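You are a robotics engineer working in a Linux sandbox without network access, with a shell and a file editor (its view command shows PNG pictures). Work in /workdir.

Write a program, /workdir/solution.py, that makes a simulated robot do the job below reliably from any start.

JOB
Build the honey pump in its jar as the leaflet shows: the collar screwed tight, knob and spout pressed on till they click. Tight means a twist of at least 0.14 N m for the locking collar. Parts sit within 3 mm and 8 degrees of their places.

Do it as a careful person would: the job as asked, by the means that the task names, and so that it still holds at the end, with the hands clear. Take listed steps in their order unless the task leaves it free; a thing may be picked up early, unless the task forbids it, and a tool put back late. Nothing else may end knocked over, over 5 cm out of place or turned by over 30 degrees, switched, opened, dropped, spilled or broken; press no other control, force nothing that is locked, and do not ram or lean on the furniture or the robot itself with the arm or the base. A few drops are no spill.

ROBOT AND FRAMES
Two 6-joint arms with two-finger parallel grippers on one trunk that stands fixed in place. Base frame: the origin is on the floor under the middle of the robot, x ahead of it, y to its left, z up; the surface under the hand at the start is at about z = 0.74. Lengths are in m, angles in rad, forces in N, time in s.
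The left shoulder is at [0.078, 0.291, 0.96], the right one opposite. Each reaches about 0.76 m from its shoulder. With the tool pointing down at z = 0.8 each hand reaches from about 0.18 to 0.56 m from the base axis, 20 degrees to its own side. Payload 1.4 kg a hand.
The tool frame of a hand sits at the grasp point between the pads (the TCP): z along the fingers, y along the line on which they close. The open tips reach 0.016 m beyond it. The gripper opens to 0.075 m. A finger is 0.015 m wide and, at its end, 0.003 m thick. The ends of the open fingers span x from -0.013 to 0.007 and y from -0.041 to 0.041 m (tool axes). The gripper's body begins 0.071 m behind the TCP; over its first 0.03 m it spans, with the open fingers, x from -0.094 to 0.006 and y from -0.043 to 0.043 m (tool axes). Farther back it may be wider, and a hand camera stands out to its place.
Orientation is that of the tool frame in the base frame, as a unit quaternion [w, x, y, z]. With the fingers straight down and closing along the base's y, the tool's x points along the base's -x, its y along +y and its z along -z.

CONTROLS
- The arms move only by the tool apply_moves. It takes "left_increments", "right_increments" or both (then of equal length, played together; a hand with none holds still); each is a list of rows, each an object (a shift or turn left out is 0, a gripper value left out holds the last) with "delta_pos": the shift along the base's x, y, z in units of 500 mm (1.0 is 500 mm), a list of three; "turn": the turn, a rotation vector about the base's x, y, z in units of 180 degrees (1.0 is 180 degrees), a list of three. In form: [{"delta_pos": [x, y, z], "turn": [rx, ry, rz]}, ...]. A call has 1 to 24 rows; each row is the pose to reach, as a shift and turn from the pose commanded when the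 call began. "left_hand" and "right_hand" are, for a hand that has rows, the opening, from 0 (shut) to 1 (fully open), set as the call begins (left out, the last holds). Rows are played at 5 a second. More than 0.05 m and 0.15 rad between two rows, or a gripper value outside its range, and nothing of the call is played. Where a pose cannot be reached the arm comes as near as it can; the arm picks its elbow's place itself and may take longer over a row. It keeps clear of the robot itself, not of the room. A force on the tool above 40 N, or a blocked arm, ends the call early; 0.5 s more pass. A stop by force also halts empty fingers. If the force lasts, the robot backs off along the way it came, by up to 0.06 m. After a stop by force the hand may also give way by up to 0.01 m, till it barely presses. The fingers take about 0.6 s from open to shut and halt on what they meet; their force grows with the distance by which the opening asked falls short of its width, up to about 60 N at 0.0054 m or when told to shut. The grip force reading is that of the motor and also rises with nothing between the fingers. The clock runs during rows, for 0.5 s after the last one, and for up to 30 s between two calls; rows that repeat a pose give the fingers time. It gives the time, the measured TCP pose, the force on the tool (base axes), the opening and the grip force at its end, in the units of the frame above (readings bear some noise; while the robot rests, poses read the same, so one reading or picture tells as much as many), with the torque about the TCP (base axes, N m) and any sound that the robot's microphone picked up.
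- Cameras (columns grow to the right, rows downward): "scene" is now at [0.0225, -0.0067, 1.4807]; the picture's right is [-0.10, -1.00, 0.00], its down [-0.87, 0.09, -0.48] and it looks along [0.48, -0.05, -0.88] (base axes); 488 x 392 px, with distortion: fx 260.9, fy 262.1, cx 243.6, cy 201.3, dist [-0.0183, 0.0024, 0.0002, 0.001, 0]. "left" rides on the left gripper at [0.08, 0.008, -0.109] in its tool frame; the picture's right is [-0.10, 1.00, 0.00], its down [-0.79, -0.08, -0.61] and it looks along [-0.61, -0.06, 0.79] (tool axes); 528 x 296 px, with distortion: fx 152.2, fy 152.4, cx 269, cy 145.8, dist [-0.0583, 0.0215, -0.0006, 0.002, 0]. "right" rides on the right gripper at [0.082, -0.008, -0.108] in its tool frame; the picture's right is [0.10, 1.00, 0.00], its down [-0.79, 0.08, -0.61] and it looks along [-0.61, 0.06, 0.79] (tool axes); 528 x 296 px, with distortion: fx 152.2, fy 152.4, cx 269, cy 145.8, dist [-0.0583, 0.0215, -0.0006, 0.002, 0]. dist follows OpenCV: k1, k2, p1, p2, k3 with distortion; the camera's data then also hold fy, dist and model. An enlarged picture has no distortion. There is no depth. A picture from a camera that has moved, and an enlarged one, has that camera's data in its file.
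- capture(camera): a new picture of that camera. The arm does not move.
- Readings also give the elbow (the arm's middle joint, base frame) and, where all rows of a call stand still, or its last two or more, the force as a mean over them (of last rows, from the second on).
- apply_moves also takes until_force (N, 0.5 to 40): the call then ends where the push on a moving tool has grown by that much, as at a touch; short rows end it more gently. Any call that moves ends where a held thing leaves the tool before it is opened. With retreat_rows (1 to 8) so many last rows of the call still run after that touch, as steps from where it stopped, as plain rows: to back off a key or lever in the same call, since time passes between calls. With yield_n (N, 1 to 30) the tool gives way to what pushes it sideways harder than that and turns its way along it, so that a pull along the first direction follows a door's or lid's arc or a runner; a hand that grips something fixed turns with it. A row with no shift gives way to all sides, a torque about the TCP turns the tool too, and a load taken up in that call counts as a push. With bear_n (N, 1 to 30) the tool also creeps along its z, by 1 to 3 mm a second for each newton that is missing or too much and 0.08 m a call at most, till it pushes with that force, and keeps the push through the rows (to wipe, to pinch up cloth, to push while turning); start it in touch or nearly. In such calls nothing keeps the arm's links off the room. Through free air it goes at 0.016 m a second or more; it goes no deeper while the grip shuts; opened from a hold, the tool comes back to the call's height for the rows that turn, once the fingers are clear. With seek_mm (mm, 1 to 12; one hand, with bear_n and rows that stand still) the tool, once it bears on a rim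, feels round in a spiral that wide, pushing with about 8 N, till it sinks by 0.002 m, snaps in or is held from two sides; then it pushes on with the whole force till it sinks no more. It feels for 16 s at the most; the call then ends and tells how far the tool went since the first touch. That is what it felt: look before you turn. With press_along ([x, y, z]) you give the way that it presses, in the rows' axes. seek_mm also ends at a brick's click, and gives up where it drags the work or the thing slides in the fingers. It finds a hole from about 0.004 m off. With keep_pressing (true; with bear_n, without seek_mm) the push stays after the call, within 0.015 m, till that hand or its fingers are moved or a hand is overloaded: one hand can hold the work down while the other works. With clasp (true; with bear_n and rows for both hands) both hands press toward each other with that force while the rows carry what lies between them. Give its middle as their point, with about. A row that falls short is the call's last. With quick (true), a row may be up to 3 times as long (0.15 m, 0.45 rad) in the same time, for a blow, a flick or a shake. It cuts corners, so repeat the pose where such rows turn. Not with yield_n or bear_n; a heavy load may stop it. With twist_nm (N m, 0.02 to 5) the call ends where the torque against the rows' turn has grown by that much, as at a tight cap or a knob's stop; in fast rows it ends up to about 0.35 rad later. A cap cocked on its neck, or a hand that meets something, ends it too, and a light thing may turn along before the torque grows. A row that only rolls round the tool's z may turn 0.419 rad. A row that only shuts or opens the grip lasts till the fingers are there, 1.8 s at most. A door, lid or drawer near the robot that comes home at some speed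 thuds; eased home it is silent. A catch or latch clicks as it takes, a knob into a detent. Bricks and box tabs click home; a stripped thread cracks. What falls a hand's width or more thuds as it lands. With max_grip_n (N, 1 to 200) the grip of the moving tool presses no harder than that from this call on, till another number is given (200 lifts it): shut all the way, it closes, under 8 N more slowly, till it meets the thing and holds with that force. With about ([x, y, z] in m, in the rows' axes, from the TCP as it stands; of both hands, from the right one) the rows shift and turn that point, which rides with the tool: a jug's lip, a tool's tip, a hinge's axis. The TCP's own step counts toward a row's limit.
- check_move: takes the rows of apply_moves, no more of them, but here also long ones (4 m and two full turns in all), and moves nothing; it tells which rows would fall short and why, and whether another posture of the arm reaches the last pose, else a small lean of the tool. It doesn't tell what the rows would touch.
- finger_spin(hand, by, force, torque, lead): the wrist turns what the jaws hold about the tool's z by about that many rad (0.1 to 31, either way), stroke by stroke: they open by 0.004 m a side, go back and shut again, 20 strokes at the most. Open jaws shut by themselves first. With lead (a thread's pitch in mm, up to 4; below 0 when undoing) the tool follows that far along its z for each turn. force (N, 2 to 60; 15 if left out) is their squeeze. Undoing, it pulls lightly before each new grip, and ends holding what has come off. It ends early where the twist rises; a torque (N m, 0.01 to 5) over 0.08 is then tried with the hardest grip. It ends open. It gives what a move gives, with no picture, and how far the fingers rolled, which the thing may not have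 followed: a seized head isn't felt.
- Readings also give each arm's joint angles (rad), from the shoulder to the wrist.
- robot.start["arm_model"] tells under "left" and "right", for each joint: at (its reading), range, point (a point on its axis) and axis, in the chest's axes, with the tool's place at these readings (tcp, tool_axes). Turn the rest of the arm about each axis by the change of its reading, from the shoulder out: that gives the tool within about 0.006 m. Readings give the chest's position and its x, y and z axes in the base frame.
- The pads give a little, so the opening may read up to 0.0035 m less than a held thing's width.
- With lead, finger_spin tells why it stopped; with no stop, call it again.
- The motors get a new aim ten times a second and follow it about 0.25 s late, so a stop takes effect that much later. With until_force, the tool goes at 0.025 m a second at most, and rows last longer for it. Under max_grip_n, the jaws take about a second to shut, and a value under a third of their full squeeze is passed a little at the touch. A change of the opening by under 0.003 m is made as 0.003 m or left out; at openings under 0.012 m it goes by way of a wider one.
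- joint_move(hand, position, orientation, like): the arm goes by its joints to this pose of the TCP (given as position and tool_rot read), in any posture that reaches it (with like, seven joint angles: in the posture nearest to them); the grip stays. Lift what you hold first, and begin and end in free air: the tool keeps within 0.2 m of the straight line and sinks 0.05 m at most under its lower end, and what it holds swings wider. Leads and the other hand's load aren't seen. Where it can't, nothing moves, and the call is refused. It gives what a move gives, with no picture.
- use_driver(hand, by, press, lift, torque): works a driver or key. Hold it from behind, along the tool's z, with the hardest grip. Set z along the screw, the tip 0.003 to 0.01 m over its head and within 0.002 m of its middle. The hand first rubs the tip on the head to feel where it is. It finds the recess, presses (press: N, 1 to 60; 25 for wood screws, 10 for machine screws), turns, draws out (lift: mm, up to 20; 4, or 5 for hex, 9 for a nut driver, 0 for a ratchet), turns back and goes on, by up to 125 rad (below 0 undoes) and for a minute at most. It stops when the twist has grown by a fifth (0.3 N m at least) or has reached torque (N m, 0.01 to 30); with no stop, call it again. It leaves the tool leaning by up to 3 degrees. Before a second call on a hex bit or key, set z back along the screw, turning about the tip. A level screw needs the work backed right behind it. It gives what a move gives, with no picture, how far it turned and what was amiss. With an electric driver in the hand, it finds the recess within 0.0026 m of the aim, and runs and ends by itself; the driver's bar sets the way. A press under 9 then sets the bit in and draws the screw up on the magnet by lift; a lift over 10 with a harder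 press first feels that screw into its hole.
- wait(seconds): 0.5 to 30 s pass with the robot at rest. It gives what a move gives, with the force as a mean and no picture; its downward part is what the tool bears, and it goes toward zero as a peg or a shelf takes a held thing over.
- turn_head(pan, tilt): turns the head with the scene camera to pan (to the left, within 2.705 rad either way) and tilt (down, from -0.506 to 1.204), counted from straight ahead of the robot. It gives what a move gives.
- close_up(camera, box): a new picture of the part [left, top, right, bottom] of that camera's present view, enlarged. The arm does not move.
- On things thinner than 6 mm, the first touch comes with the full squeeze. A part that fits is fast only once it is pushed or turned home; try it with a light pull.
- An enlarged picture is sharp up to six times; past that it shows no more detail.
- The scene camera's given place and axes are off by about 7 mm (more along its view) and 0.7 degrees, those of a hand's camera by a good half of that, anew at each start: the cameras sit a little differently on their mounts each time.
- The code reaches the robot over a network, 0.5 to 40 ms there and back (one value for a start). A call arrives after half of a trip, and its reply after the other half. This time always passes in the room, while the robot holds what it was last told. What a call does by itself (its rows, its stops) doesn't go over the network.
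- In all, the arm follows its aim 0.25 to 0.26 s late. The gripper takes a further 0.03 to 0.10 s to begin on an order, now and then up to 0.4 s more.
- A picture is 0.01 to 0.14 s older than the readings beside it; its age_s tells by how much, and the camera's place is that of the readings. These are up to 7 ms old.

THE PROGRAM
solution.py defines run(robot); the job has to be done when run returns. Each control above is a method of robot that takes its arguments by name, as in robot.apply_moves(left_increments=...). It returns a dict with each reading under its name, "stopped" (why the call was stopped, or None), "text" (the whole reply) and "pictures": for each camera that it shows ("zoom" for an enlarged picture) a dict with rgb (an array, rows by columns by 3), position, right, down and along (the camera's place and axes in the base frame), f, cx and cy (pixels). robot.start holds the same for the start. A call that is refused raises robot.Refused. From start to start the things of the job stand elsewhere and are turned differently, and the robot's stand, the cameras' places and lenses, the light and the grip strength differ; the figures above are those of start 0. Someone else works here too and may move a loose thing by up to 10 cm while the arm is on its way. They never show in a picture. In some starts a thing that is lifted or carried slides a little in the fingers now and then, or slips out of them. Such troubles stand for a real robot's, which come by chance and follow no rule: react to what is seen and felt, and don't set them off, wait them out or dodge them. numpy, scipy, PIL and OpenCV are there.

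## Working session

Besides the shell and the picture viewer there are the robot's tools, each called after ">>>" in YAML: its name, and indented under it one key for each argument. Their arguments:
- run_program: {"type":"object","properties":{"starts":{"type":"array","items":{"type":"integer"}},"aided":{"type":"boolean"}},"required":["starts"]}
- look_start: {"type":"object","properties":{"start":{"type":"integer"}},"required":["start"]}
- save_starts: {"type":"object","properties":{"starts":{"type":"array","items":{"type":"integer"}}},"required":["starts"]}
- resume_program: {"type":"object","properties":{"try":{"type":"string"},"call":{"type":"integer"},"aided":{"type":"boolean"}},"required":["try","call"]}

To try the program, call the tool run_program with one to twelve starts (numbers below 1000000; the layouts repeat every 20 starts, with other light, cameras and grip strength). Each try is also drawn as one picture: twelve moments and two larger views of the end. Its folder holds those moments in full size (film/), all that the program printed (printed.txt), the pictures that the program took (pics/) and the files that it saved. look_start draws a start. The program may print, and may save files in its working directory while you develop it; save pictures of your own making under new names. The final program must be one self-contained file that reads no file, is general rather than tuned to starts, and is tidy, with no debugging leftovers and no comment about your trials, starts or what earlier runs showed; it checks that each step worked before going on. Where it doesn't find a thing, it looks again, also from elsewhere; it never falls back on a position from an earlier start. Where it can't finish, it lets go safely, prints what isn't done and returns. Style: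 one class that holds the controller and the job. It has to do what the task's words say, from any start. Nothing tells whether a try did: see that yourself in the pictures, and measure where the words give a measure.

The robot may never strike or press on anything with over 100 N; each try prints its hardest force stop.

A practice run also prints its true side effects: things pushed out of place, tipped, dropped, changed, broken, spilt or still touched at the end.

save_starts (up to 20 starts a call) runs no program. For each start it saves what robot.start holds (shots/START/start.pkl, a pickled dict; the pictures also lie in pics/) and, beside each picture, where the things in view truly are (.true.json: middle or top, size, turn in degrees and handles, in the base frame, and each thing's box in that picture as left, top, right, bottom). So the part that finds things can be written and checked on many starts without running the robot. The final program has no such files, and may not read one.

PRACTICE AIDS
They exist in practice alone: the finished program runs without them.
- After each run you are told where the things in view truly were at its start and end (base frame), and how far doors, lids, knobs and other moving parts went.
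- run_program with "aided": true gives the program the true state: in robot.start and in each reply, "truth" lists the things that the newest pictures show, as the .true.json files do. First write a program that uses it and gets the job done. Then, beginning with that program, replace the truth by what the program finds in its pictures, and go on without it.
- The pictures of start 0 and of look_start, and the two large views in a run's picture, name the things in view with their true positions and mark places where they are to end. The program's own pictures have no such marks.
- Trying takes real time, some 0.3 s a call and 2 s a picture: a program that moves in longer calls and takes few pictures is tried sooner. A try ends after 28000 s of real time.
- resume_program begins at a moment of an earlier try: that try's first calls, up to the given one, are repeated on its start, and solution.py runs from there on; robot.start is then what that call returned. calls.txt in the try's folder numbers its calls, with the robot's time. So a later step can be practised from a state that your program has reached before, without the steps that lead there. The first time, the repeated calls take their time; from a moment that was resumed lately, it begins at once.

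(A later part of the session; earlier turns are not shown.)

```bash
cd /workdir; cat src/g_control.py src/h_look.py src/i_survey.py
```

```text
# ---------------------------------------------------------------- the controller and the job

class HoneyPump:
    """Drives the robot through the leaflet. A step that can't be done raises RuntimeError."""

    def __init__(self, robot):
        self.robot = robot
        self.troubles = RuntimeError, ValueError, robot.Refused
        self.reply = robot.start
        self.arms = [self.make_arm(name, side) for name, side in SIDES.items()]
        self.scene = Record(name="scene", lens=robot.start["pictures"]["scene"], chain=None)
        self.fixtures = []
        self.parts = kit_parts()
        self.kit = Record(**{part.name.replace(" ", "_"): part for part in self.parts})
        self.chance = np.random.default_rng(0)
        self.clicked = False
        self.set_seats()

    def make_arm(self, name, side):
        lens, shoulder = self.reply["pictures"][name], pose((0.06, 0.3 * side, 0.96))
        told = self.told_tool(name)
        arm = Record(name=name, side=side, lens=lens, shoulder=shoulder, foot=shoulder, flaws=FLAW_MEAN,
                     doubt=np.diag(FLAW_SPREAD ** 2), flank=np.zeros(6), way=np.ones(6), part=None,
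                     angles=joint_angles(inverse(shoulder) @ told), width=FULL_OPENING, placed=False, push=0.0,
                     mount=node(inverse(told) @ told_camera(lens), 4 * MM, 0.1 * DEG))
        arm.aim = arm.wanted = arm.angles
        arm.rest = joint_angles(tool_pose((0.19, 0.2 * side, 0.07), 0.8 * side, 0.15))
        self.renew(arm)
        return arm

    # ---- readings

    def told_tool(self, name):
        turn = Rotation.from_quat(np.roll(self.reply[name + "_tool_rot"], -1))
        return pose(self.reply[name + "_position"], turn.as_matrix())

    def take(self, reply):
        self.reply = reply
        self.clicked |= re.search("heard:.*(snap|click)", reply["text"]) is not None
        for arm in self.arms:
            angles = joint_angles(inverse(arm.shoulder) @ self.told_tool(arm.name))
            moved = length(tool_at(angles)[:3, 3] - tool_at(arm.angles)[:3, 3]) > 0.15 * MM
            width, arm.width = arm.width, reply[arm.name + "_width"]
            if moved or abs(width - arm.width) > 0.15 * MM or np.abs(angles - arm.angles).max() > 0.004:
                note_travel(arm, angles)
                self.renew(arm)

    def renew(self, arm):
        """Gives the arm new nodes for where it is now; earlier views keep the ones that they saw."""
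        tool, _, doubt = tool_doubt(arm)
        arm.tool = node(tool)
        arm.tool.weight = np.linalg.inv(doubt)
        arm.chain = arm.tool, arm.mount
        frames = true_links(arm, arm.angles)
        pieces = [(arm.name + " finger", FINGER_SHAPES[side], arm.tool, node(pose(side * arm.width / 2 * Y)))
                  for side in (-1, 1)]
        pieces += [("palm", PALM, arm.tool), *[("limb", form, node(frames[k])) for k, form in LIMB_SHAPES.items()]]
        arm.things = [thing(*piece, margin=25 * MM) for piece in pieces]

    def other(self, arm):
        return self.arms[arm is self.arms[0]]

    def standing(self, *left_out):
        """The fixtures, and the parts that are known to lie or sit somewhere."""
        return self.fixtures + [thing(part.name, part.shape, *part.chain) for part in self.parts
                                if len(part.chain) == 1 and not any(part is item for item in left_out)]

    def carried(self, arm):
        return arm.things + [thing(part.name, part.shape, arm.tool, part.chain[1]) for part in [arm.part] if part]

    def things(self):
        return self.standing() + self.carried(self.arms[0]) + self.carried(self.arms[1])

    # ---- moving

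    def send(self, arm, aims, **options):
        """Plays joint aims as rows; tells whether all of them were played."""
        for first in range(0, len(aims), 24):
            start, tools = tool_at(arm.aim), tool_at(np.array(aims[first:first + 24]))
            rows = [{"delta_pos": ((tool - start)[:3, 3] / 0.5).tolist(),
                     "turn": (rotvec(tool[:3, :3] @ start[:3, :3].T) / np.pi).tolist()} for tool in tools]
            self.take(self.robot.apply_moves(**{arm.name + "_increments": rows}, **options))
            arm.aim = aims[first:first + 24][-1]
            halted = self.reply["stopped"] or "out of reach" in self.reply["text"] or "seek_mm" in options
            if halted:
                arm.push = 0.0
                self.jump(arm, arm.angles)
            if arm.part and arm.width < arm.part.width - 3 * MM:
                part, arm.part = arm.part, None
                part.chain = ()
                raise RuntimeError(f"the {part.name} slipped out of the fingers")
            if halted:
                return False
        return True

    def jump(self, arm, angles):
        """A move by absolute pose, after which the robot's aim is known again."""
        arm.aim = arm.wanted = angles
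        aim = np.clip(angles + yielding(arm, angles), JOINT_LOW, JOINT_HIGH)
        tool, side = arm.shoulder @ tool_at(aim), arm.side
        turn = np.roll(Rotation.from_matrix(tool[:3, :3]).as_quat(), 1)
        like = [-side * aim[0], aim[1], 0.0, aim[2], aim[3], np.pi / 2 + side * aim[4], -side * aim[5]]
        with contextlib.suppress(self.robot.Refused):
            self.take(self.robot.joint_move(hand=arm.name, position=tool[:3, 3].tolist(), orientation=turn.tolist(),
                                            like=list(map(float, like))))
            arm.aim = aim

    def drive(self, arm, route, pace=1.0, **options):
        """Follows joint angles, aiming ahead by what friction and load hold back; tells whether it got through."""
        if leeway(np.array(route)).min() < -0.12:
            raise RuntimeError(f"the {arm.name} arm can't reach that far")
        aims = [arm.aim]
        for there in route:
            way = np.where(np.abs(there - arm.wanted) > 1e-3, np.sign(there - arm.wanted), arm.way)
            lead = way * FRICTION_LAG + yielding(arm, there)
            if (way != arm.way).any():
                aims += row_aims(aims[-1], arm.wanted + lead, 1.0)
            aims += row_aims(aims[-1], there + lead, pace)
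            arm.wanted, arm.way = there, way
        return self.send(arm, aims[1:], **options)

    def line(self, arm, tool):
        """Joint angles along the straight line from where the tool was sent last to a pose."""
        start = true_links(arm, arm.wanted)[6]
        count = 1 + int(length(twist(start, tool) * (1, 1, 1, 0.1, 0.1, 0.1)) / (10 * MM))
        return [motor_angles(arm, between(start, tool, k / count)) for k in range(1, count + 1)]

    def glide(self, arm, tool, pace=0.25):
        return self.drive(arm, self.line(arm, tool), pace)

    def trim(self, arm, share):
        """The robot's aim drifts off the one that is reckoned here; a share of what the arm missed is put down to that."""
        arm.aim = arm.aim + share * np.clip(arm.angles - arm.wanted, -0.06, 0.06)

    def line_up(self, arm, tool, direction, within, point=(0, 0, 0)):
        """Brings a point of the tool to its place by short runs in a direction, since joints stick on small steps."""
        for run in range(8):
            miss = carry(arm.tool.pose, point) - carry(tool, point)
            if length(np.cross(miss, direction)) < within and length(miss) < 2 * MM + within:
                return
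            if run > 2 and miss @ direction < -6 * MM:
                raise RuntimeError(f"the {arm.name} hand has met something")
            self.trim(arm, 0.7 if length(miss) > 2 * MM else 0.35)
            goal, start = (motor_angles(arm, pose(-back * direction) @ tool) for back in (0, 8 * MM))
            way = np.where(goal > start, 1, -1)
            self.drive(arm, [start - 0.6 * way * FRICTION_LAG, *np.linspace(start, goal, 4)[1:]], 0.6)

    def gaps(self, arm, postures, things):
        """The room that the arm and its load have in each of these postures."""
        frames = true_links(arm, postures)
        gaps = [limb_room(frames, things), hand_room(frames[:, 6], arm.width, things)]
        if arm.part:
            gaps.append(clearance(frames[:, 6] @ arm.part.chain[1].pose, arm.part.beads, things))
        return np.min(gaps, 0)

    def find_route(self, arm, goal, strays=0):
        """The shortest way through free air over some postures of raised arm and some stray ones, or None."""
        things = self.standing() + self.carried(self.other(arm))
        ends = np.array([arm.angles, goal])
        room, tools = self.gaps(arm, ends, things) - 1.5 * MM, tool_at(ends)

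        def clear(postures):
            from_ends = length(tool_at(postures)[:, None, :3, 3] - tools[:, :3, 3])
            return self.gaps(arm, postures, things) > np.minimum((room + 0.15 * from_ends).min(1), 22 * MM)
        raised = joint_angles(pose(np.outer((0.03, 0.08, 0.14), Z))[:, None] @ tools).reshape(-1, 6)
        lifts = [end + (0, -up, out, (up - out) * keep, 0, 0) for end in (*ends, ends.mean(0))
                 for up, out in ((0.12, 0), (0.3, 0), (0.3, -0.25), (0.5, 0.3), (0.7, 0.2)) for keep in (0, 1)]
        stops = np.vstack([arm.rest, raised, lifts])
        stops = np.vstack([stops, self.chance.choice(stops, strays) + self.chance.normal(0, 0.15, (strays, 6))])
        stops = stops.clip(JOINT_LOW, JOINT_HIGH)
        stops = np.vstack([ends, stops[clear(stops)]])
        costs = length((stops[:, None] - stops) * (1, 1, 0.7, 0.4, 0.3, 0.2)) + 0.1
        checked = {}
        while len(checked) < 150 + 3 * strays:
            total, before = dijkstra(costs, indices=0, return_predecessors=True)
            if not np.isfinite(total[1]):
                break
            order = [1]
            while order[0]:
                order.insert(0, before[order[0]])
            for a, b in zip(order, order[1:]):
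                if (a, b) not in checked:
                    checked[a, b] = clear(np.linspace(stops[a], stops[b], 3 + int(costs[a, b] / 0.025))).all()
                if not checked[a, b]:
                    costs[a, b] = np.inf
                    break
            else:
                return stops[order[1:]]
        return None

    def follow(self, arm, goal, efforts=(0, 150)):
        """Takes the arm to joint angles through free air; tells whether it got there."""
        for strays in efforts:
            route = self.find_route(arm, goal, strays)
            if route is not None:
                arrived = self.drive(arm, route, 0.7 if arm.part else 1.0)
                self.trim(arm, 0.5 * arrived)
                return arrived
        return False

    def park(self, arm):
        if np.abs(arm.angles - arm.rest).max() > 0.1:
            self.follow(arm, arm.rest)

    def travel(self, arm, tool):
        """Takes the tool to a pose, with the other arm out of its way."""
        self.park(self.other(arm))
        if not self.follow(arm, motor_angles(arm, tool)):
            raise RuntimeError(f"the {arm.name} arm did not get through")

    def set_fingers(self, arm, opening, force=200):
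        opening = float(np.clip(opening / FULL_OPENING, 0, 1))
        self.drive(arm, [arm.wanted], max_grip_n=force, **{arm.name + "_hand": opening})

    # ---- looking

    def snap(self, camera, around=None, radius=0.0):
        """A picture of a camera: the whole of it, or the enlarged surroundings of a point."""
        if around is None:
            picture = self.robot.capture(camera=camera.name)["pictures"][camera.name]
        else:
            box = zoom_box(camera.lens, carry(inverse(placed(camera.chain)), around), radius)
            picture = self.robot.close_up(camera=camera.name, box=box)["pictures"]["zoom"]
        view = make_view(picture)
        view.camera, view.chain, view.things = camera, camera.chain or view.chain, self.things()
        return view

    def find_kit(self):
        """Finds the board and the jar with the scene camera, and sets everything in their frame."""
        for arm in self.arms:
            self.jump(arm, arm.rest)
        for gaze in None, (0.0, 0.95), (0.6, 0.95), (-0.6, 0.95):
            if gaze and "head pan, tilt" in self.reply:
                self.take(self.robot.turn_head(pan=gaze[0], tilt=gaze[1]))
            self.scene.chain = None
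            view = self.snap(self.scene)
            for guess in board_guesses(view):
                self.set_kit(guess)
                camera = node(inverse(guess) @ view.told, 30 * MM, 2 * DEG)
                view.chain, view.things, self.scene.chain = (camera,), self.things(), (camera,)
                motions = pose(grid(*[steps(-24, 24, 4) * MM] * 2, [0])) @ spin(Z, steps(-3, 3, 1) * DEG)[:, None]
                lock_on([view], camera, inverse(camera.pose) @ motions.reshape(-1, 4, 4) @ camera.pose, 10 * MM)
                views = self.scene_views()
                fit(views, [camera], np.array([5, 3, 2, 1, 0, 0]) * MM, LANDMARKS)
                if kit_agreement(views) > 0.4:
                    yaw = rot(rotvec(view.told[:3, :3] @ camera.pose[:3, :3].T) * Z)
                    self.set_kit(pose(view.told[:3, 3] - yaw @ camera.pose[:3, 3], yaw))
                    self.scene.chain = node(camera.pose, 0.5 * MM, 0.05 * DEG),
                    return
        raise RuntimeError("the board with the jar was not found")

    def set_kit(self, kit):
        self.fixtures = [thing(name, form, node(np.eye(4))) for name, form in
                         (("board", BOARD), ("stands", STANDS), ("jar", JAR), ("table", TABLE), ("room", KEEP_OUT))]
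        self.fixtures.append(thing("trunk", TRUNK, node(inverse(kit)), margin=12 * MM))
        for arm in self.arms:
            arm.foot = inverse(kit) @ arm.shoulder
            self.renew(arm)

    def scene_views(self):
        return [self.snap(self.scene, (x, y, 0.02), 0.16) for x, y in grid((-0.11, 0.08), (-0.16, 0.16))]

    def place_hand(self, arm, view):
        """Places a hand by a whole picture of its camera; the first time, also the camera on the hand."""
        if not arm.placed:
            shifts = pose(grid(*[steps(-10, 10, 1) * MM] * 3))
            tool, fingers = arm.tool.pose, [arm.name + " finger"]
            views = [view, self.snap(arm, carry(tool, -0.012 * Z), 0.035)]
            scores = sum(try_motions(each, tool @ shifts @ inverse(tool), 2.0, fingers) for each in views)
            arm.mount.pose = inverse(shifts[scores.argmax()]) @ arm.mount.prior
            fit(views, [arm.mount], np.array([2, 1, 0.5, 0]) * MM, fingers)
            turns = pose(rotation=rot(grid(*[steps(-12, 12, 1) * DEG] * 2, steps(-7.5, 7.5, 2.5) * DEG)))
            motions = pose(np.outer((-0.015, 0, 0.015), Z))[:, None] @ turns
            eye = pose(arm.mount.pose[:3, 3])
            arm.placed = lock_on([view], arm.tool, eye @ motions.reshape(-1, 4, 4) @ inverse(eye), 10 * MM) > 0.35
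            if not arm.placed:
                raise RuntimeError(f"the {arm.name} camera did not make out the kit")
        doubt = np.sqrt(np.diag(np.linalg.inv(arm.tool.weight)))
        slack = np.clip(2 * length(doubt[:3]) + 0.4 * length(doubt[3:]), 2 * MM, 10 * MM)
        return fit([view], [arm.tool], slack * np.array([1, 0.6, 0.3, 0]), LANDMARKS)

    def look(self, arm, around, radius):
        """A whole and an enlarged picture of a hand's camera, with the hand placed by them."""
        views = [self.snap(arm)]
        self.place_hand(arm, views[0])
        views.append(self.snap(arm, around, radius))
        self.learn(arm, fit(views, [arm.tool], (1.5 * MM, 0.7 * MM, 0), LANDMARKS))
        return views

    def learn(self, arm, information):
        floor = np.diag(np.repeat([0.25 * MM, 0.06 * DEG], 3) ** 2)
        learn_flaws(arm, arm.tool.pose, np.linalg.inv(np.linalg.inv(information + np.eye(6)) + floor))
        arm.tool.prior, arm.tool.weight = arm.tool.pose, np.linalg.inv(tool_doubt(arm)[2])

    def go_to_watch(self, arm, target, distances, worth, screens=(), squints=(0,)):
        """Aims a hand's camera at a target from the free place whose line of sight is worth most."""
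        heading, slope, distance, roll, squint = grid(steps(-165, 180, 15) * DEG, steps(0, 70, 10) * DEG, distances,
                                                      steps(-90, 90, 30) * DEG, squints).T
        sights = tool_pose(target, heading, slope, roll) @ pose(-np.outer(distance, Z))
        tools = sights @ spin(X, squint) @ spin(Y, 15 * DEG) @ pose(-arm.mount.pose[:3, 3])
        postures = motor_angles(arm, tools)
        scores = worth(sights) - 1.5 * distance - 0.03 * length(postures - arm.angles) - 0.2 * np.abs(squint)
        usable = np.flatnonzero((leeway(postures) > 0.05) & (tools[:, 2, 3] > 0.12) & np.isfinite(scores))
        screens = [*screens, *self.other(arm).things]
        things = self.standing() + self.carried(self.other(arm)) + screens
        for batch in np.array_split(usable[np.argsort(-scores[usable])], 1 + len(usable) // 40):
            batch = batch[~hidden(np.asarray(target), sights[batch, :3, 3], screens, start=10 * MM)]
            for k in batch[self.gaps(arm, postures[batch], things) > 26 * MM] if len(batch) else ():
                if self.follow(arm, postures[k], [0]):
                    return True
        return False

    # ---- finding the parts

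    def look_over(self, gaze):
        """Views of the whole board from the scene camera, and from both hands along a line of sight."""
        for arm in self.arms:
            self.park(arm)
        views = self.scene_views()
        for arm in self.arms:
            for x in -0.11, 0.08:
                around = np.array([x, 0.11 * arm.side, 0.02])
                if self.go_to_watch(arm, around, (0.34, 0.39, 0.45),
                                    lambda sights: sights[:, :3, 2] @ gaze + 0.5 * np.abs(sights[:, 1, 1] * gaze[2])):
                    views += self.look(arm, around, 0.135)[1:]
            self.park(arm)
        return views

    def survey(self, gaze, views):
        """Adds views of the board to these, and places every loose part that they show."""
        views = views + self.look_over(gaze)
        loose = [part for part in self.parts if not part.done and len(part.chain) < 2]
        for part in loose:
            part.guesses = [placed(part.chain)] if part.chain else part.guesses
            part.chain, views = (), showing(views, part)
        order = "knob ring lid body collar spout plunger spring ball".split()
        for afresh in False, True:
            for part in sorted(loose, key=lambda part: order.index(part.name.split()[-1])):
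                if not part.chain and (afresh or part.guesses):
                    found = [clues(view) for view in views]
                    frames = [*part.guesses, *(likely_poses(part, found, self.chance) if afresh else ())]
                    part.score, link = best_fit(part, frames, found)
                    if part.score > (0.1 if afresh else 0.18):
                        part.chain, views = (link,), showing(views, part, link)
        for part in loose:
            part.views = views
        return views

    def confirm(self, arm, part, afresh=False):
        """Refines a loose part's place by a hand's camera; one that isn't there is forgotten."""
        if on_pump(placed(part.chain)):
            return self.watch(part, placed(part.chain), [arm])
        middle = carry(placed(part.chain), part.shape.middle)
        views = showing(part.views + self.look(arm, middle, part.shape.reach + 30 * MM)[1:], part)
        found, link = [clues(view) for view in views], node(placed(part.chain), 3 * MM, 5 * DEG)
        if afresh:
            near = SEARCH_AREA[length((SEARCH_AREA - middle)[:, :2]) < 20 * MM]
            link = best_fit(part, [link.pose, *likely_poses(part, found, self.chance, near)], found)[1] or link
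        fit_part(part, link, showing(views, part, link), (3 * MM, 2 * MM, 1 * MM, 0.5 * MM, 0))
        part.score = support(part, link.pose, found[-1])
        part.chain, part.views = (link,), views
        if part.score < 0.08 and agreement(showing(views[-1:], part, link), part.name)[0] < 0.45:
            part.chain, part.views, part.guesses = (), views[-1:], []
        return bool(part.chain)

    def watch(self, part, frame, hands):
        """Places a part that is on the pump, near a pose; one that the cameras don't show there is forgotten."""
        link = node(frame, *part.seat.play)
        around, radius = carry(frame, part.shape.middle), part.shape.reach + 25 * MM
        views = [self.look(hand, around, radius)[1] for hand in hands] + [self.snap(self.scene, around, radius)]
        views = showing(views, part, link)
        shifts = grid(steps(-4, 4, 1), steps(-4, 4, 1), steps(-8, 16, 1)) * MM
        scores = sum(try_motions(view, pose(shifts), 1.5, [part.name]) for view in views) - 10 * length(shifts)
        link.pose = link.prior = pose(shifts[scores.argmax()]) @ frame
        fit(views, [link], np.array([1.5, 1, 0.6, 0]) * MM, [part.name])
        part.score = agreement(views, part.name)[0]
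        part.chain = (link,) if part.score > 0.3 else ()
        self.shown = views
        return bool(part.chain)

    def view_closely(self, point, distances, worth, **options):
        """Sends the nearer hand, or else the other one, to look at a point; gives those that got there."""
        for arm in sorted(self.arms, key=lambda arm: length(arm.foot[:3, 3] - point)):
            self.park(self.other(arm))
            if not arm.part and self.go_to_watch(arm, point, distances, worth, **options):
                return [arm]
        return []

    def inspect(self, part):
        """Has a close look at a loose part, from a side from which it has not been seen yet."""
        middle = carry(placed(part.chain), part.shape.middle)
        seen = unit([X, *[middle - placed(view.chain)[:3, 3] for view in part.views]])

        def worth(sights):
            return np.minimum(angle_between(sights[:, None, :3, 2], seen).min(1), 0.6)
        hands = self.view_closely(middle, (0.26, 0.32, 0.4), worth, screens=self.standing(part))
        return not hands or self.confirm(hands[0], part, afresh=True)

    def locate(self, part):
        views = []
        for gaze in GAZES:
            if part.chain and self.inspect(part):
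                return
            views = self.survey(gaze, views + part.views[-1:] * (len(part.views) == 1))
        if not part.chain or not self.inspect(part):
            raise RuntimeError(f"the {part.name} was not found")

    def find_parts(self):
        views = []
        for gaze in GAZES:
            if not all(part.chain for part in self.parts):
                views = self.survey(gaze, views)
```

```bash
cd /workdir; cat src/j_plan.py src/k_handle.py
```

```text
    # ---- planning

    def hold_costs(self, arm, frames, grips, things, lift=LIFT, spare=SPARE, approach=APPROACH):
        """What it costs an arm to be at a part in each of these poses by each grip; infinite where it can't."""
        tools = frames[..., None, :, :] @ grips.tools
        costs = np.where(tools[..., 2, 2] < 0.2, 0.0, np.inf)
        openings = np.broadcast_to(grips.widths + spare, costs.shape)

        def reach(tools, _):
            return 25 * (leeway(motor_angles(arm, tools)) - 0.04)

        def room(tools, openings):
            return hand_room(tools, openings, things) / MM - 0.5

        def elbow_room(tools, _):
            return limb_room(true_links(arm, motor_angles(arm, tools)), things) / (3 * MM) - 1

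        def comfort(tools, _):
            postures = motor_angles(arm, tools) + 0.25 * arm.side * np.eye(6)[0]
            return 1 / (0.01 + postures ** 2 @ (0.5, 0.1, 0, 0, 0.15, 0.1))
        stages = (0, 0), (lift, 0), (0, approach), (lift / 2, 0)
        for test, (up, back) in [*itertools.product((reach, room), stages), (elbow_room, (0, 0)), (comfort, (0, 0))]:
            live = np.isfinite(costs)
            if live.any():
                margin = test(pose(up * Z) @ tools[live] @ pose(-back * Z), openings[live])
                costs[live] += np.where(margin > 0, 1 / (np.abs(margin) + 0.1), np.inf)
        return costs

    def gate_pose(self, gate):
        """The pose of a part as it begins to pass a gate."""
        upright = placed(self.kit.body.chain)[:3, :3] if self.kit.body.done else np.eye(3)
        heading = rot(rotvec(upright) * Z)
        return pose(carry(placed(gate.host.chain), gate.point) - gate.height * Z, heading)

    def rest_pose(self, part):
        """Where a part comes to rest on its seat."""
        frame = self.gate_pose(part.seat.gates[-1])
        frame[2, 3] = part.seat.height
        return frame

    def seat_costs(self, arm, part, grips):
        """What it costs to put a part on its seat: for each depth to let go at, each turn of it and each grip."""
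        gates, depths = part.seat.gates, part.seat.depths
        frames = pose(-np.outer(depths, Z))[:, None] @ self.gate_pose(gates[-1]) @ part.symmetries
        lift = self.gate_pose(gates[0])[2, 3] + HOVER - frames[0, 0, 2, 3]
        costs = self.hold_costs(arm, frames, grips, self.standing(part), lift, RELEASE)
        if part.seat.clicks:
            live = np.isfinite(costs) & (length(carry(grips.tools, 8 * MM * Z)[:, :2]) < 14 * MM)
            costs[live] += self.press_costs(arm, part, (frames[:, :, None] @ grips.tools)[live],
                                            np.broadcast_to(grips.widths, live.shape)[live])
            costs[~live] = np.inf
        return costs + 0.5 * np.arange(len(depths))[:, None, None]

    def press_costs(self, arm, part, tools, widths):
        """What it costs to press with the tool in these poses: the wrist is weak, and shut fingers must not catch."""
        if not len(tools):
            return 0.0
        frames = links(motor_angles(arm, tools))
        lever = length((frames[:, 6] - frames[:, 3])[:, :2, 3])
        catching = hand_room(pose(-2 * MM * Z) @ tools, widths - 2 * MM, self.standing(part)) < 0
        return 3 * np.tanh((lever / 0.15) ** 2) + 2 * catching

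    def free_spots(self, part, ups):
        """Poses in which a part can be set down on the board with one of these sides up, at the roomiest places."""
        flat = lay_flat(part, pose(rotation=swing(ups, Z)) @ pose(-part.shape.middle))
        flat[:, 2, 3] -= headroom(part.shape, pose(0.5 * Z) @ flat)[0] - 0.5
        turns = [spin(Z, steps(0, 0 if part.round and frame[2, 2] > 0.9 else 340, 20) * DEG) @ frame for frame in flat]
        places = grid(steps(-145, 85, 15), steps(-240, 240, 15), [0]) * MM
        frames = pose(places)[:, None] @ np.vstack(turns)
        others = [item for item in self.standing(part) if item.name not in ("board", "table", "room", "trunk")]
        points = np.vstack([carry(placed(item.chain), item.shape.edges[::9, :3]) for item in others])
        hull = [thing("", shape(solid(part.shape.corners / MM)))]
        room = clearance(inverse(frames), beads(points / MM, 0), hull, 40 * MM)
        spots = []
        worth = np.minimum(room, 30 * MM).mean(1) - 0.03 * length(places - (-0.1, 0, 0))
        for _ in range(6):
            best = worth.argmax()
            spots.append(frames[best][room[best] > 12 * MM])
            worth[length(places - places[best]) < 80 * MM] = -1
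        return np.vstack(spots)

    def detours(self, part, direct):
        """Spots to set a part down at and take it anew; the cost of finishing from each, and by each grip."""
        spots, things = self.free_spots(part, part.rests), self.standing(part)
        holds = np.array([self.hold_costs(arm, spots[:, None] @ part.symmetries, part.grips, things).min(1)
                          for arm in self.arms])
        by_grip, rolling = direct, spots[:, 2, 2] < 0.9
        for _ in range(3):
            by_spot = (holds + by_grip[:, None]).min((0, 2)) + DETOUR * (1 + rolling * part.round)
            by_grip = np.minimum(direct, (holds + by_spot[:, None]).min(1, initial=np.inf) + part.grips.costs)
        return spots, by_spot, by_grip

    def direct_costs(self, part):
        return np.array([self.seat_costs(arm, part, part.grips).min((0, 1)) for arm in self.arms]) + part.grips.costs

    def plan_strokes(self):
        """The arm, and its grip, that can turn the collar farthest at a stroke; and the collar's turns along it."""
        tools = tool_pose(17 * MM * Z, 0, steps(-40, 50, 5) * DEG) @ pose(np.array([2, 0, -6]) * MM)
        ways = Record(tools=tools, widths=np.full(len(tools), COLLAR_WIDTH))
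        turns = spin(Z, steps(360, -360, -5) * DEG)
        frames = pose(np.r_[self.rest_pose(self.kit.collar)[:2, 3], COLLAR_HOME]) @ turns
        costs = np.array([self.hold_costs(arm, frames, ways, self.standing(), 0, RELEASE) for arm in self.arms])
        for count in range(25, 4, -2):
            sums = np.lib.stride_tricks.sliding_window_view(costs, count, axis=1).sum(-1)
            if np.isfinite(sums.min()):
                side, first, k = np.unravel_index(sums.argmin(), sums.shape)
                return self.arms[side], turns[first:first + count] @ tools[k]
        raise RuntimeError("no hand can turn the collar")

    def plan_pick(self, part):
        """The best way to take a loose part. Where there's no good one, the fingers may be askew: it turns to them."""
        frames, things = placed(part.chain) @ part.symmetries, self.standing(part)
        picks = []
        for skew in SKEWS:
            askew = Record(tools=part.grips.tools @ skew, widths=part.grips.widths)
            costs = np.array([self.hold_costs(arm, frames, askew, things) for arm in self.arms]) + 3 * bool(picks)
            for way in part.tried:
                costs += 3 * (angle_between((frames[:, None] @ askew.tools)[..., :3, 2], way) < 20 * DEG)
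            picks.append(costs)
            if picks[0].min() < 3:
                break
        direct = self.direct_costs(part)
        costs = picks + direct[:, None]
        if costs.min() > 1.5 * DETOUR:
            costs = picks + self.detours(part, direct)[2][:, None]
        slant, side, turn, k = np.unravel_index(costs.argmin(), costs.shape)
        return Record(arm=self.arms[side], grip=part.symmetries[turn] @ part.grips.tools[k], skew=SKEWS[slant],
                      width=part.grips.widths[k], cost=costs.min(), risk=picks[slant][side, turn, k])

    def plan_drag(self, part):
        """The arm, the pose of its shut fingertips on a part, and the shift to where it can be taken; or None."""
        frame, things = placed(part.chain), self.standing(part)
        corners = carry(frame, part.shape.corners)
        top = corners[corners[:, 2] > corners[:, 2].max() - 1.5 * MM].mean(0)
        shifts = np.multiply.outer((0.04, 0.08, 0.12), hoop(1, 0, count=24)[1:]).reshape(-1, 3)
        ways = pose(np.multiply.outer(steps(0.125, 1, 0.125), shifts)) @ frame
        shifts = shifts[(clearance(pose(3 * MM * Z) @ ways, part.beads, things).min(0) > -1 * MM)
                        & (np.abs(headroom(part.shape, ways[-1]).min(0)) < 3 * MM)]
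        ends = pose(shifts)[:, None] @ frame @ part.symmetries
        picks = np.min([self.hold_costs(arm, ends, part.grips, things) for arm in self.arms], (0, 2, 3))
        tips = tool_pose(top, *grid(steps(-180, 175, 5), steps(0, 70, 5), steps(-180, 170, 10)).T * DEG)
        tips = tips @ pose(np.array([-1, 0, -16]) * MM)
        tips[:, 2, 3] += np.abs(tips[:, 2, :2]) @ (4 * MM, 4 * MM)
        best = np.inf, None
        for arm in self.arms:
            costs = self.hold_costs(arm, np.eye(4), Record(tools=tips, widths=0.0), things, HOVER, 0, 0)
            few = np.argsort(costs)[:150]
            ways = pose(np.multiply.outer((0.3, 0.6, 1), shifts))
            costs = (self.hold_costs(arm, ways, Record(tools=tips[few], widths=0.0), things, HOVER, 0, 0).mean(0)
                     + costs[few] + picks[:, None])
            if costs.min(initial=np.inf) < best[0]:
                shift, k = np.unravel_index(costs.argmin(), costs.shape)
                best = costs.min(), (arm, tips[few[k]], shifts[shift])
        return best[1]

    # ---- handling

    def pick(self, part, plan):
        """Takes hold of a part; gives the arm that has it."""
        if not np.isfinite(plan.cost):
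            raise RuntimeError(f"no hand can get at the {part.name}")
        arm, grip = plan.arm, plan.grip @ plan.skew
        planned = placed(part.chain) @ grip
        part.tried.append(planned[:3, 2])
        self.set_fingers(arm, plan.width + SPARE)
        self.travel(arm, planned @ pose(-APPROACH * Z))
        if not self.confirm(arm, part) or length(twist(planned, placed(part.chain) @ grip) * REACH) > 8 * MM:
            raise RuntimeError(f"the {part.name} was not where it had been")
        tool = placed(part.chain) @ grip
        self.close_in(arm, tool)
        self.grasp(arm, plan.width, part.force)
        slip = twist(tool, arm.tool.pose) * (1, 0, 1, 0, 1, 0)
        held = node(inverse(twisted(plan.grip, slip)), 2 * MM, 3 * DEG)
        arm.part, part.width, part.chain, part.views, part.guesses = part, arm.width, (arm.tool, held), [], []
        return arm

    def drag(self, part):
        """Draws a part to a better place with the shut fingertips on top of it; tells whether there was a way."""
        plan = self.plan_drag(part)
        if plan:
            arm, tool, shift = plan
            self.set_fingers(arm, 0)
            self.travel(arm, pose(HOVER * Z) @ tool)
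            self.line_up(arm, pose(4 * MM * Z) @ tool, -Z, 1.5 * MM, 15 * MM * Z)
            self.glide(arm, pose(-2 * MM * Z) @ tool, 0.1)
            arm.push = 2.0
            self.glide(arm, pose(shift - 2 * MM * Z) @ tool, 0.15)
            arm.push = 0.0
            self.glide(arm, pose(shift + HOVER * Z) @ tool)
            part.chain, part.views, part.tried = (node(pose(shift) @ placed(part.chain), 3 * MM, 5 * DEG),), [], []
        return bool(plan)

    def close_in(self, arm, tool):
        """Brings the open fingers along their length to a grip."""
        for back, within in (0.6 * APPROACH, 2.5 * MM), (0, 1.2 * MM):
            self.glide(arm, tool @ pose(-back * Z))
            self.line_up(arm, tool @ pose(-back * Z), tool[:3, 2], within)

    def grasp(self, arm, width, force):
        """Shuts the fingers gently, and then firmly if they have met something of this width."""
        self.set_fingers(arm, 0, 8)
        if abs(arm.width - width) > 3.5 * MM:
            self.back_off(arm, width + SPARE)
            raise RuntimeError("the fingers missed the part")
        self.set_fingers(arm, 0, force)

    def lift(self, arm):
        """Raises the held part straight up, clear of what it stood on."""
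        held, top = self.held_pose(arm), self.gate_pose(arm.part.seat.gates[0])[2, 3] + HOVER
        self.glide(arm, pose((top - held[2, 3] if on_pump(held) else LIFT) * Z) @ true_links(arm, arm.wanted)[6])

    def back_off(self, arm, opening):
        """Opens the fingers and draws the hand back along them."""
        self.set_fingers(arm, opening)
        self.glide(arm, arm.tool.pose @ pose(-APPROACH * Z))

    def let_go(self, arm):
        part, arm.part = arm.part, None
        part.chain = node(arm.tool.pose @ part.chain[1].pose, 3 * MM, 5 * DEG),
        self.back_off(arm, arm.width + RELEASE + 1 * MM)

    def held_pose(self, arm):
        return arm.tool.pose @ arm.part.chain[1].pose

    def measure(self, arm, around, radius, helpers=(), hosts=()):
        """Places the held part in the hand, and what it is to go on, by all cameras that can see them."""
        part, held = arm.part, arm.part.chain[1]
        hands = [arm, *helpers]
        views = [view for hand in hands for view in self.look(hand, around, radius)]
        views.append(self.snap(self.scene, around, radius))
        zooms = views[1::2] + views[-1:]
        pivots = [0] if "ball" in part.name else steps(-24, 24, 2)
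        slips = twist_grid(steps(-12, 12, 1.5), [0], steps(-12, 12, 1.5), [0], pivots, [0])
        pad = pose(8 * MM * Z)
        slips, doubt = pad @ twisted(np.eye(4), slips) @ inverse(pad), length(slips / np.repeat([8 * MM, 16 * DEG], 3))
        motions = arm.tool.pose @ slips @ inverse(arm.tool.pose)
        scores = sum(try_motions(view, motions, max(1.0, 0.7 * MM * view.size[1] / 2 / radius), [part.name])
                     for view in zooms)
        held.pose = held.prior = slips[(scores - 0.04 * doubt).argmax()] @ held.pose
        nodes = [held, self.scene.chain[0], *[hand.tool for hand in helpers]]
        nodes += [host.chain[0] for host in hosts if host.chain]
        names = [part.name, *LANDMARKS, *[host.name for host in hosts]]
        fit(views, nodes, np.array([1.5, 1, 0.6, 0.3, 0]) * MM, names)
        for link in nodes[2 + len(helpers):]:
            link.prior = link.pose
        return zooms

    def attend(self, arm, point, descent):
        """Sends the free hand to watch a point from across the line of sight of this arm, which is to descend."""
        helper, own = self.other(arm), unit(point - placed(arm.chain)[:3, 3])
        lowered = [thing(item.name, item.shape, node(pose(-descent * Z)), *item.chain, margin=5 * MM)
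                   for item in arm.things]

        def worth(sights):
            return np.abs(np.cross(sights[:, :3, 2], own)[:, 2]) + 0.3 * sights[:, 2, 2]
        return [helper] * self.go_to_watch(helper, point, (0.24, 0.28, 0.33, 0.4), worth, lowered)

    def tool_over(self, arm, gate, turn, height):
        """The tool's pose with the held part so high over a gate."""
        return pose(height * Z) @ self.gate_pose(gate) @ turn @ inverse(arm.part.chain[1].pose)

    def offset(self, arm, gate, turn):
        """How far the held part is from entering a gate."""
        mouth = carry(placed(gate.host.chain), gate.point)
        return carry(arm.tool.pose @ inverse(self.tool_over(arm, gate, turn, 0)), mouth) - mouth

    def align(self, arm, gate, turn, helpers):
        """Brings the held part to just over a gate."""
        part = arm.part
        for allowed in np.array([1.2, 1.2, 1.6, 2]) * gate.within:
            mouth = carry(placed(gate.host.chain), gate.point)
            middle = (mouth + carry(self.held_pose(arm), part.shape.middle)) / 2
            self.measure(arm, middle, 0.8 * part.shape.reach + 25 * MM, helpers, [gate.host])
            miss, tool = self.offset(arm, gate, turn), self.tool_over(arm, gate, turn, 5 * MM)
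            if length(miss[:2]) < allowed and miss[2] < 9 * MM:
                return
            if miss[2] > 12 * MM:
                self.glide(arm, tool)
            point = carry(inverse(self.tool_over(arm, gate, turn, 0)), carry(placed(gate.host.chain), gate.point))
            self.line_up(arm, tool, -Z, gate.within, point)
            if gate.within > 1.2 * MM:
                return

    def seek(self, arm, force=5):
        """Feels round on a rim till the held part sinks in."""
        self.send(arm, [arm.aim] * 2, bear_n=force, seek_mm=4, press_along=[0, 0, -1])

    def put(self, arm, turn, depth):
        """Lowers the held part through the gates of its seat, watched by the other hand."""
        gates = arm.part.seat.gates
        self.travel(arm, self.tool_over(arm, gates[0], turn, HOVER))
        descent = self.held_pose(arm)[2, 3] - self.gate_pose(gates[-1])[2, 3] + depth
        helpers = self.attend(arm, carry(placed(gates[-1].host.chain), gates[-1].point).clip((-1, -1, 0.1)), descent)
        for gate in gates:
            for _ in range(4):
                self.align(arm, gate, turn, helpers)
                below = min(depth, 9 * MM)
                self.glide(arm, self.tool_over(arm, gate, turn, -below), 0.06)
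                if self.offset(arm, gate, turn)[2] > 5.5 * MM - below:
                    self.seek(arm)
                if self.offset(arm, gate, turn)[2] < 5.5 * MM - below:
                    break
                self.glide(arm, self.tool_over(arm, gate, turn, 12 * MM))
            else:
                raise RuntimeError(f"the {arm.part.name} did not go in")
        if depth > below:
            self.glide(arm, self.tool_over(arm, gate, turn, -depth), 0.15)
        return helpers

    def press(self, arm):
        """Pushes the held part home, harder by steps and then rocking it, till it clicks or the arm can do no more."""
        part, gate = arm.part, arm.part.seat.gates[-1]
        turn = part.symmetries[length(twist(self.gate_pose(gate) @ part.symmetries, self.held_pose(arm))[:, 3:]).argmin()]
        rocks = [spin(axis, 2.5 * DEG) for axis in (Y, -Y, X, -X)]
        for push, rock in [(push, np.eye(4)) for push in range(9, 34, 3)] + [(33, rock) for rock in rocks]:
            arm.push = push
            while np.abs(yielding(arm, arm.wanted)).max() > MOST_YIELD:
                arm.push -= 1
            if self.clicked or not self.glide(arm, self.tool_over(arm, gate, rock @ turn, -part.seat.depths[0])):
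                break
        arm.push = 0.0
        self.glide(arm, self.tool_over(arm, gate, turn, part.seat.height - self.gate_pose(gate)[2, 3]))
```

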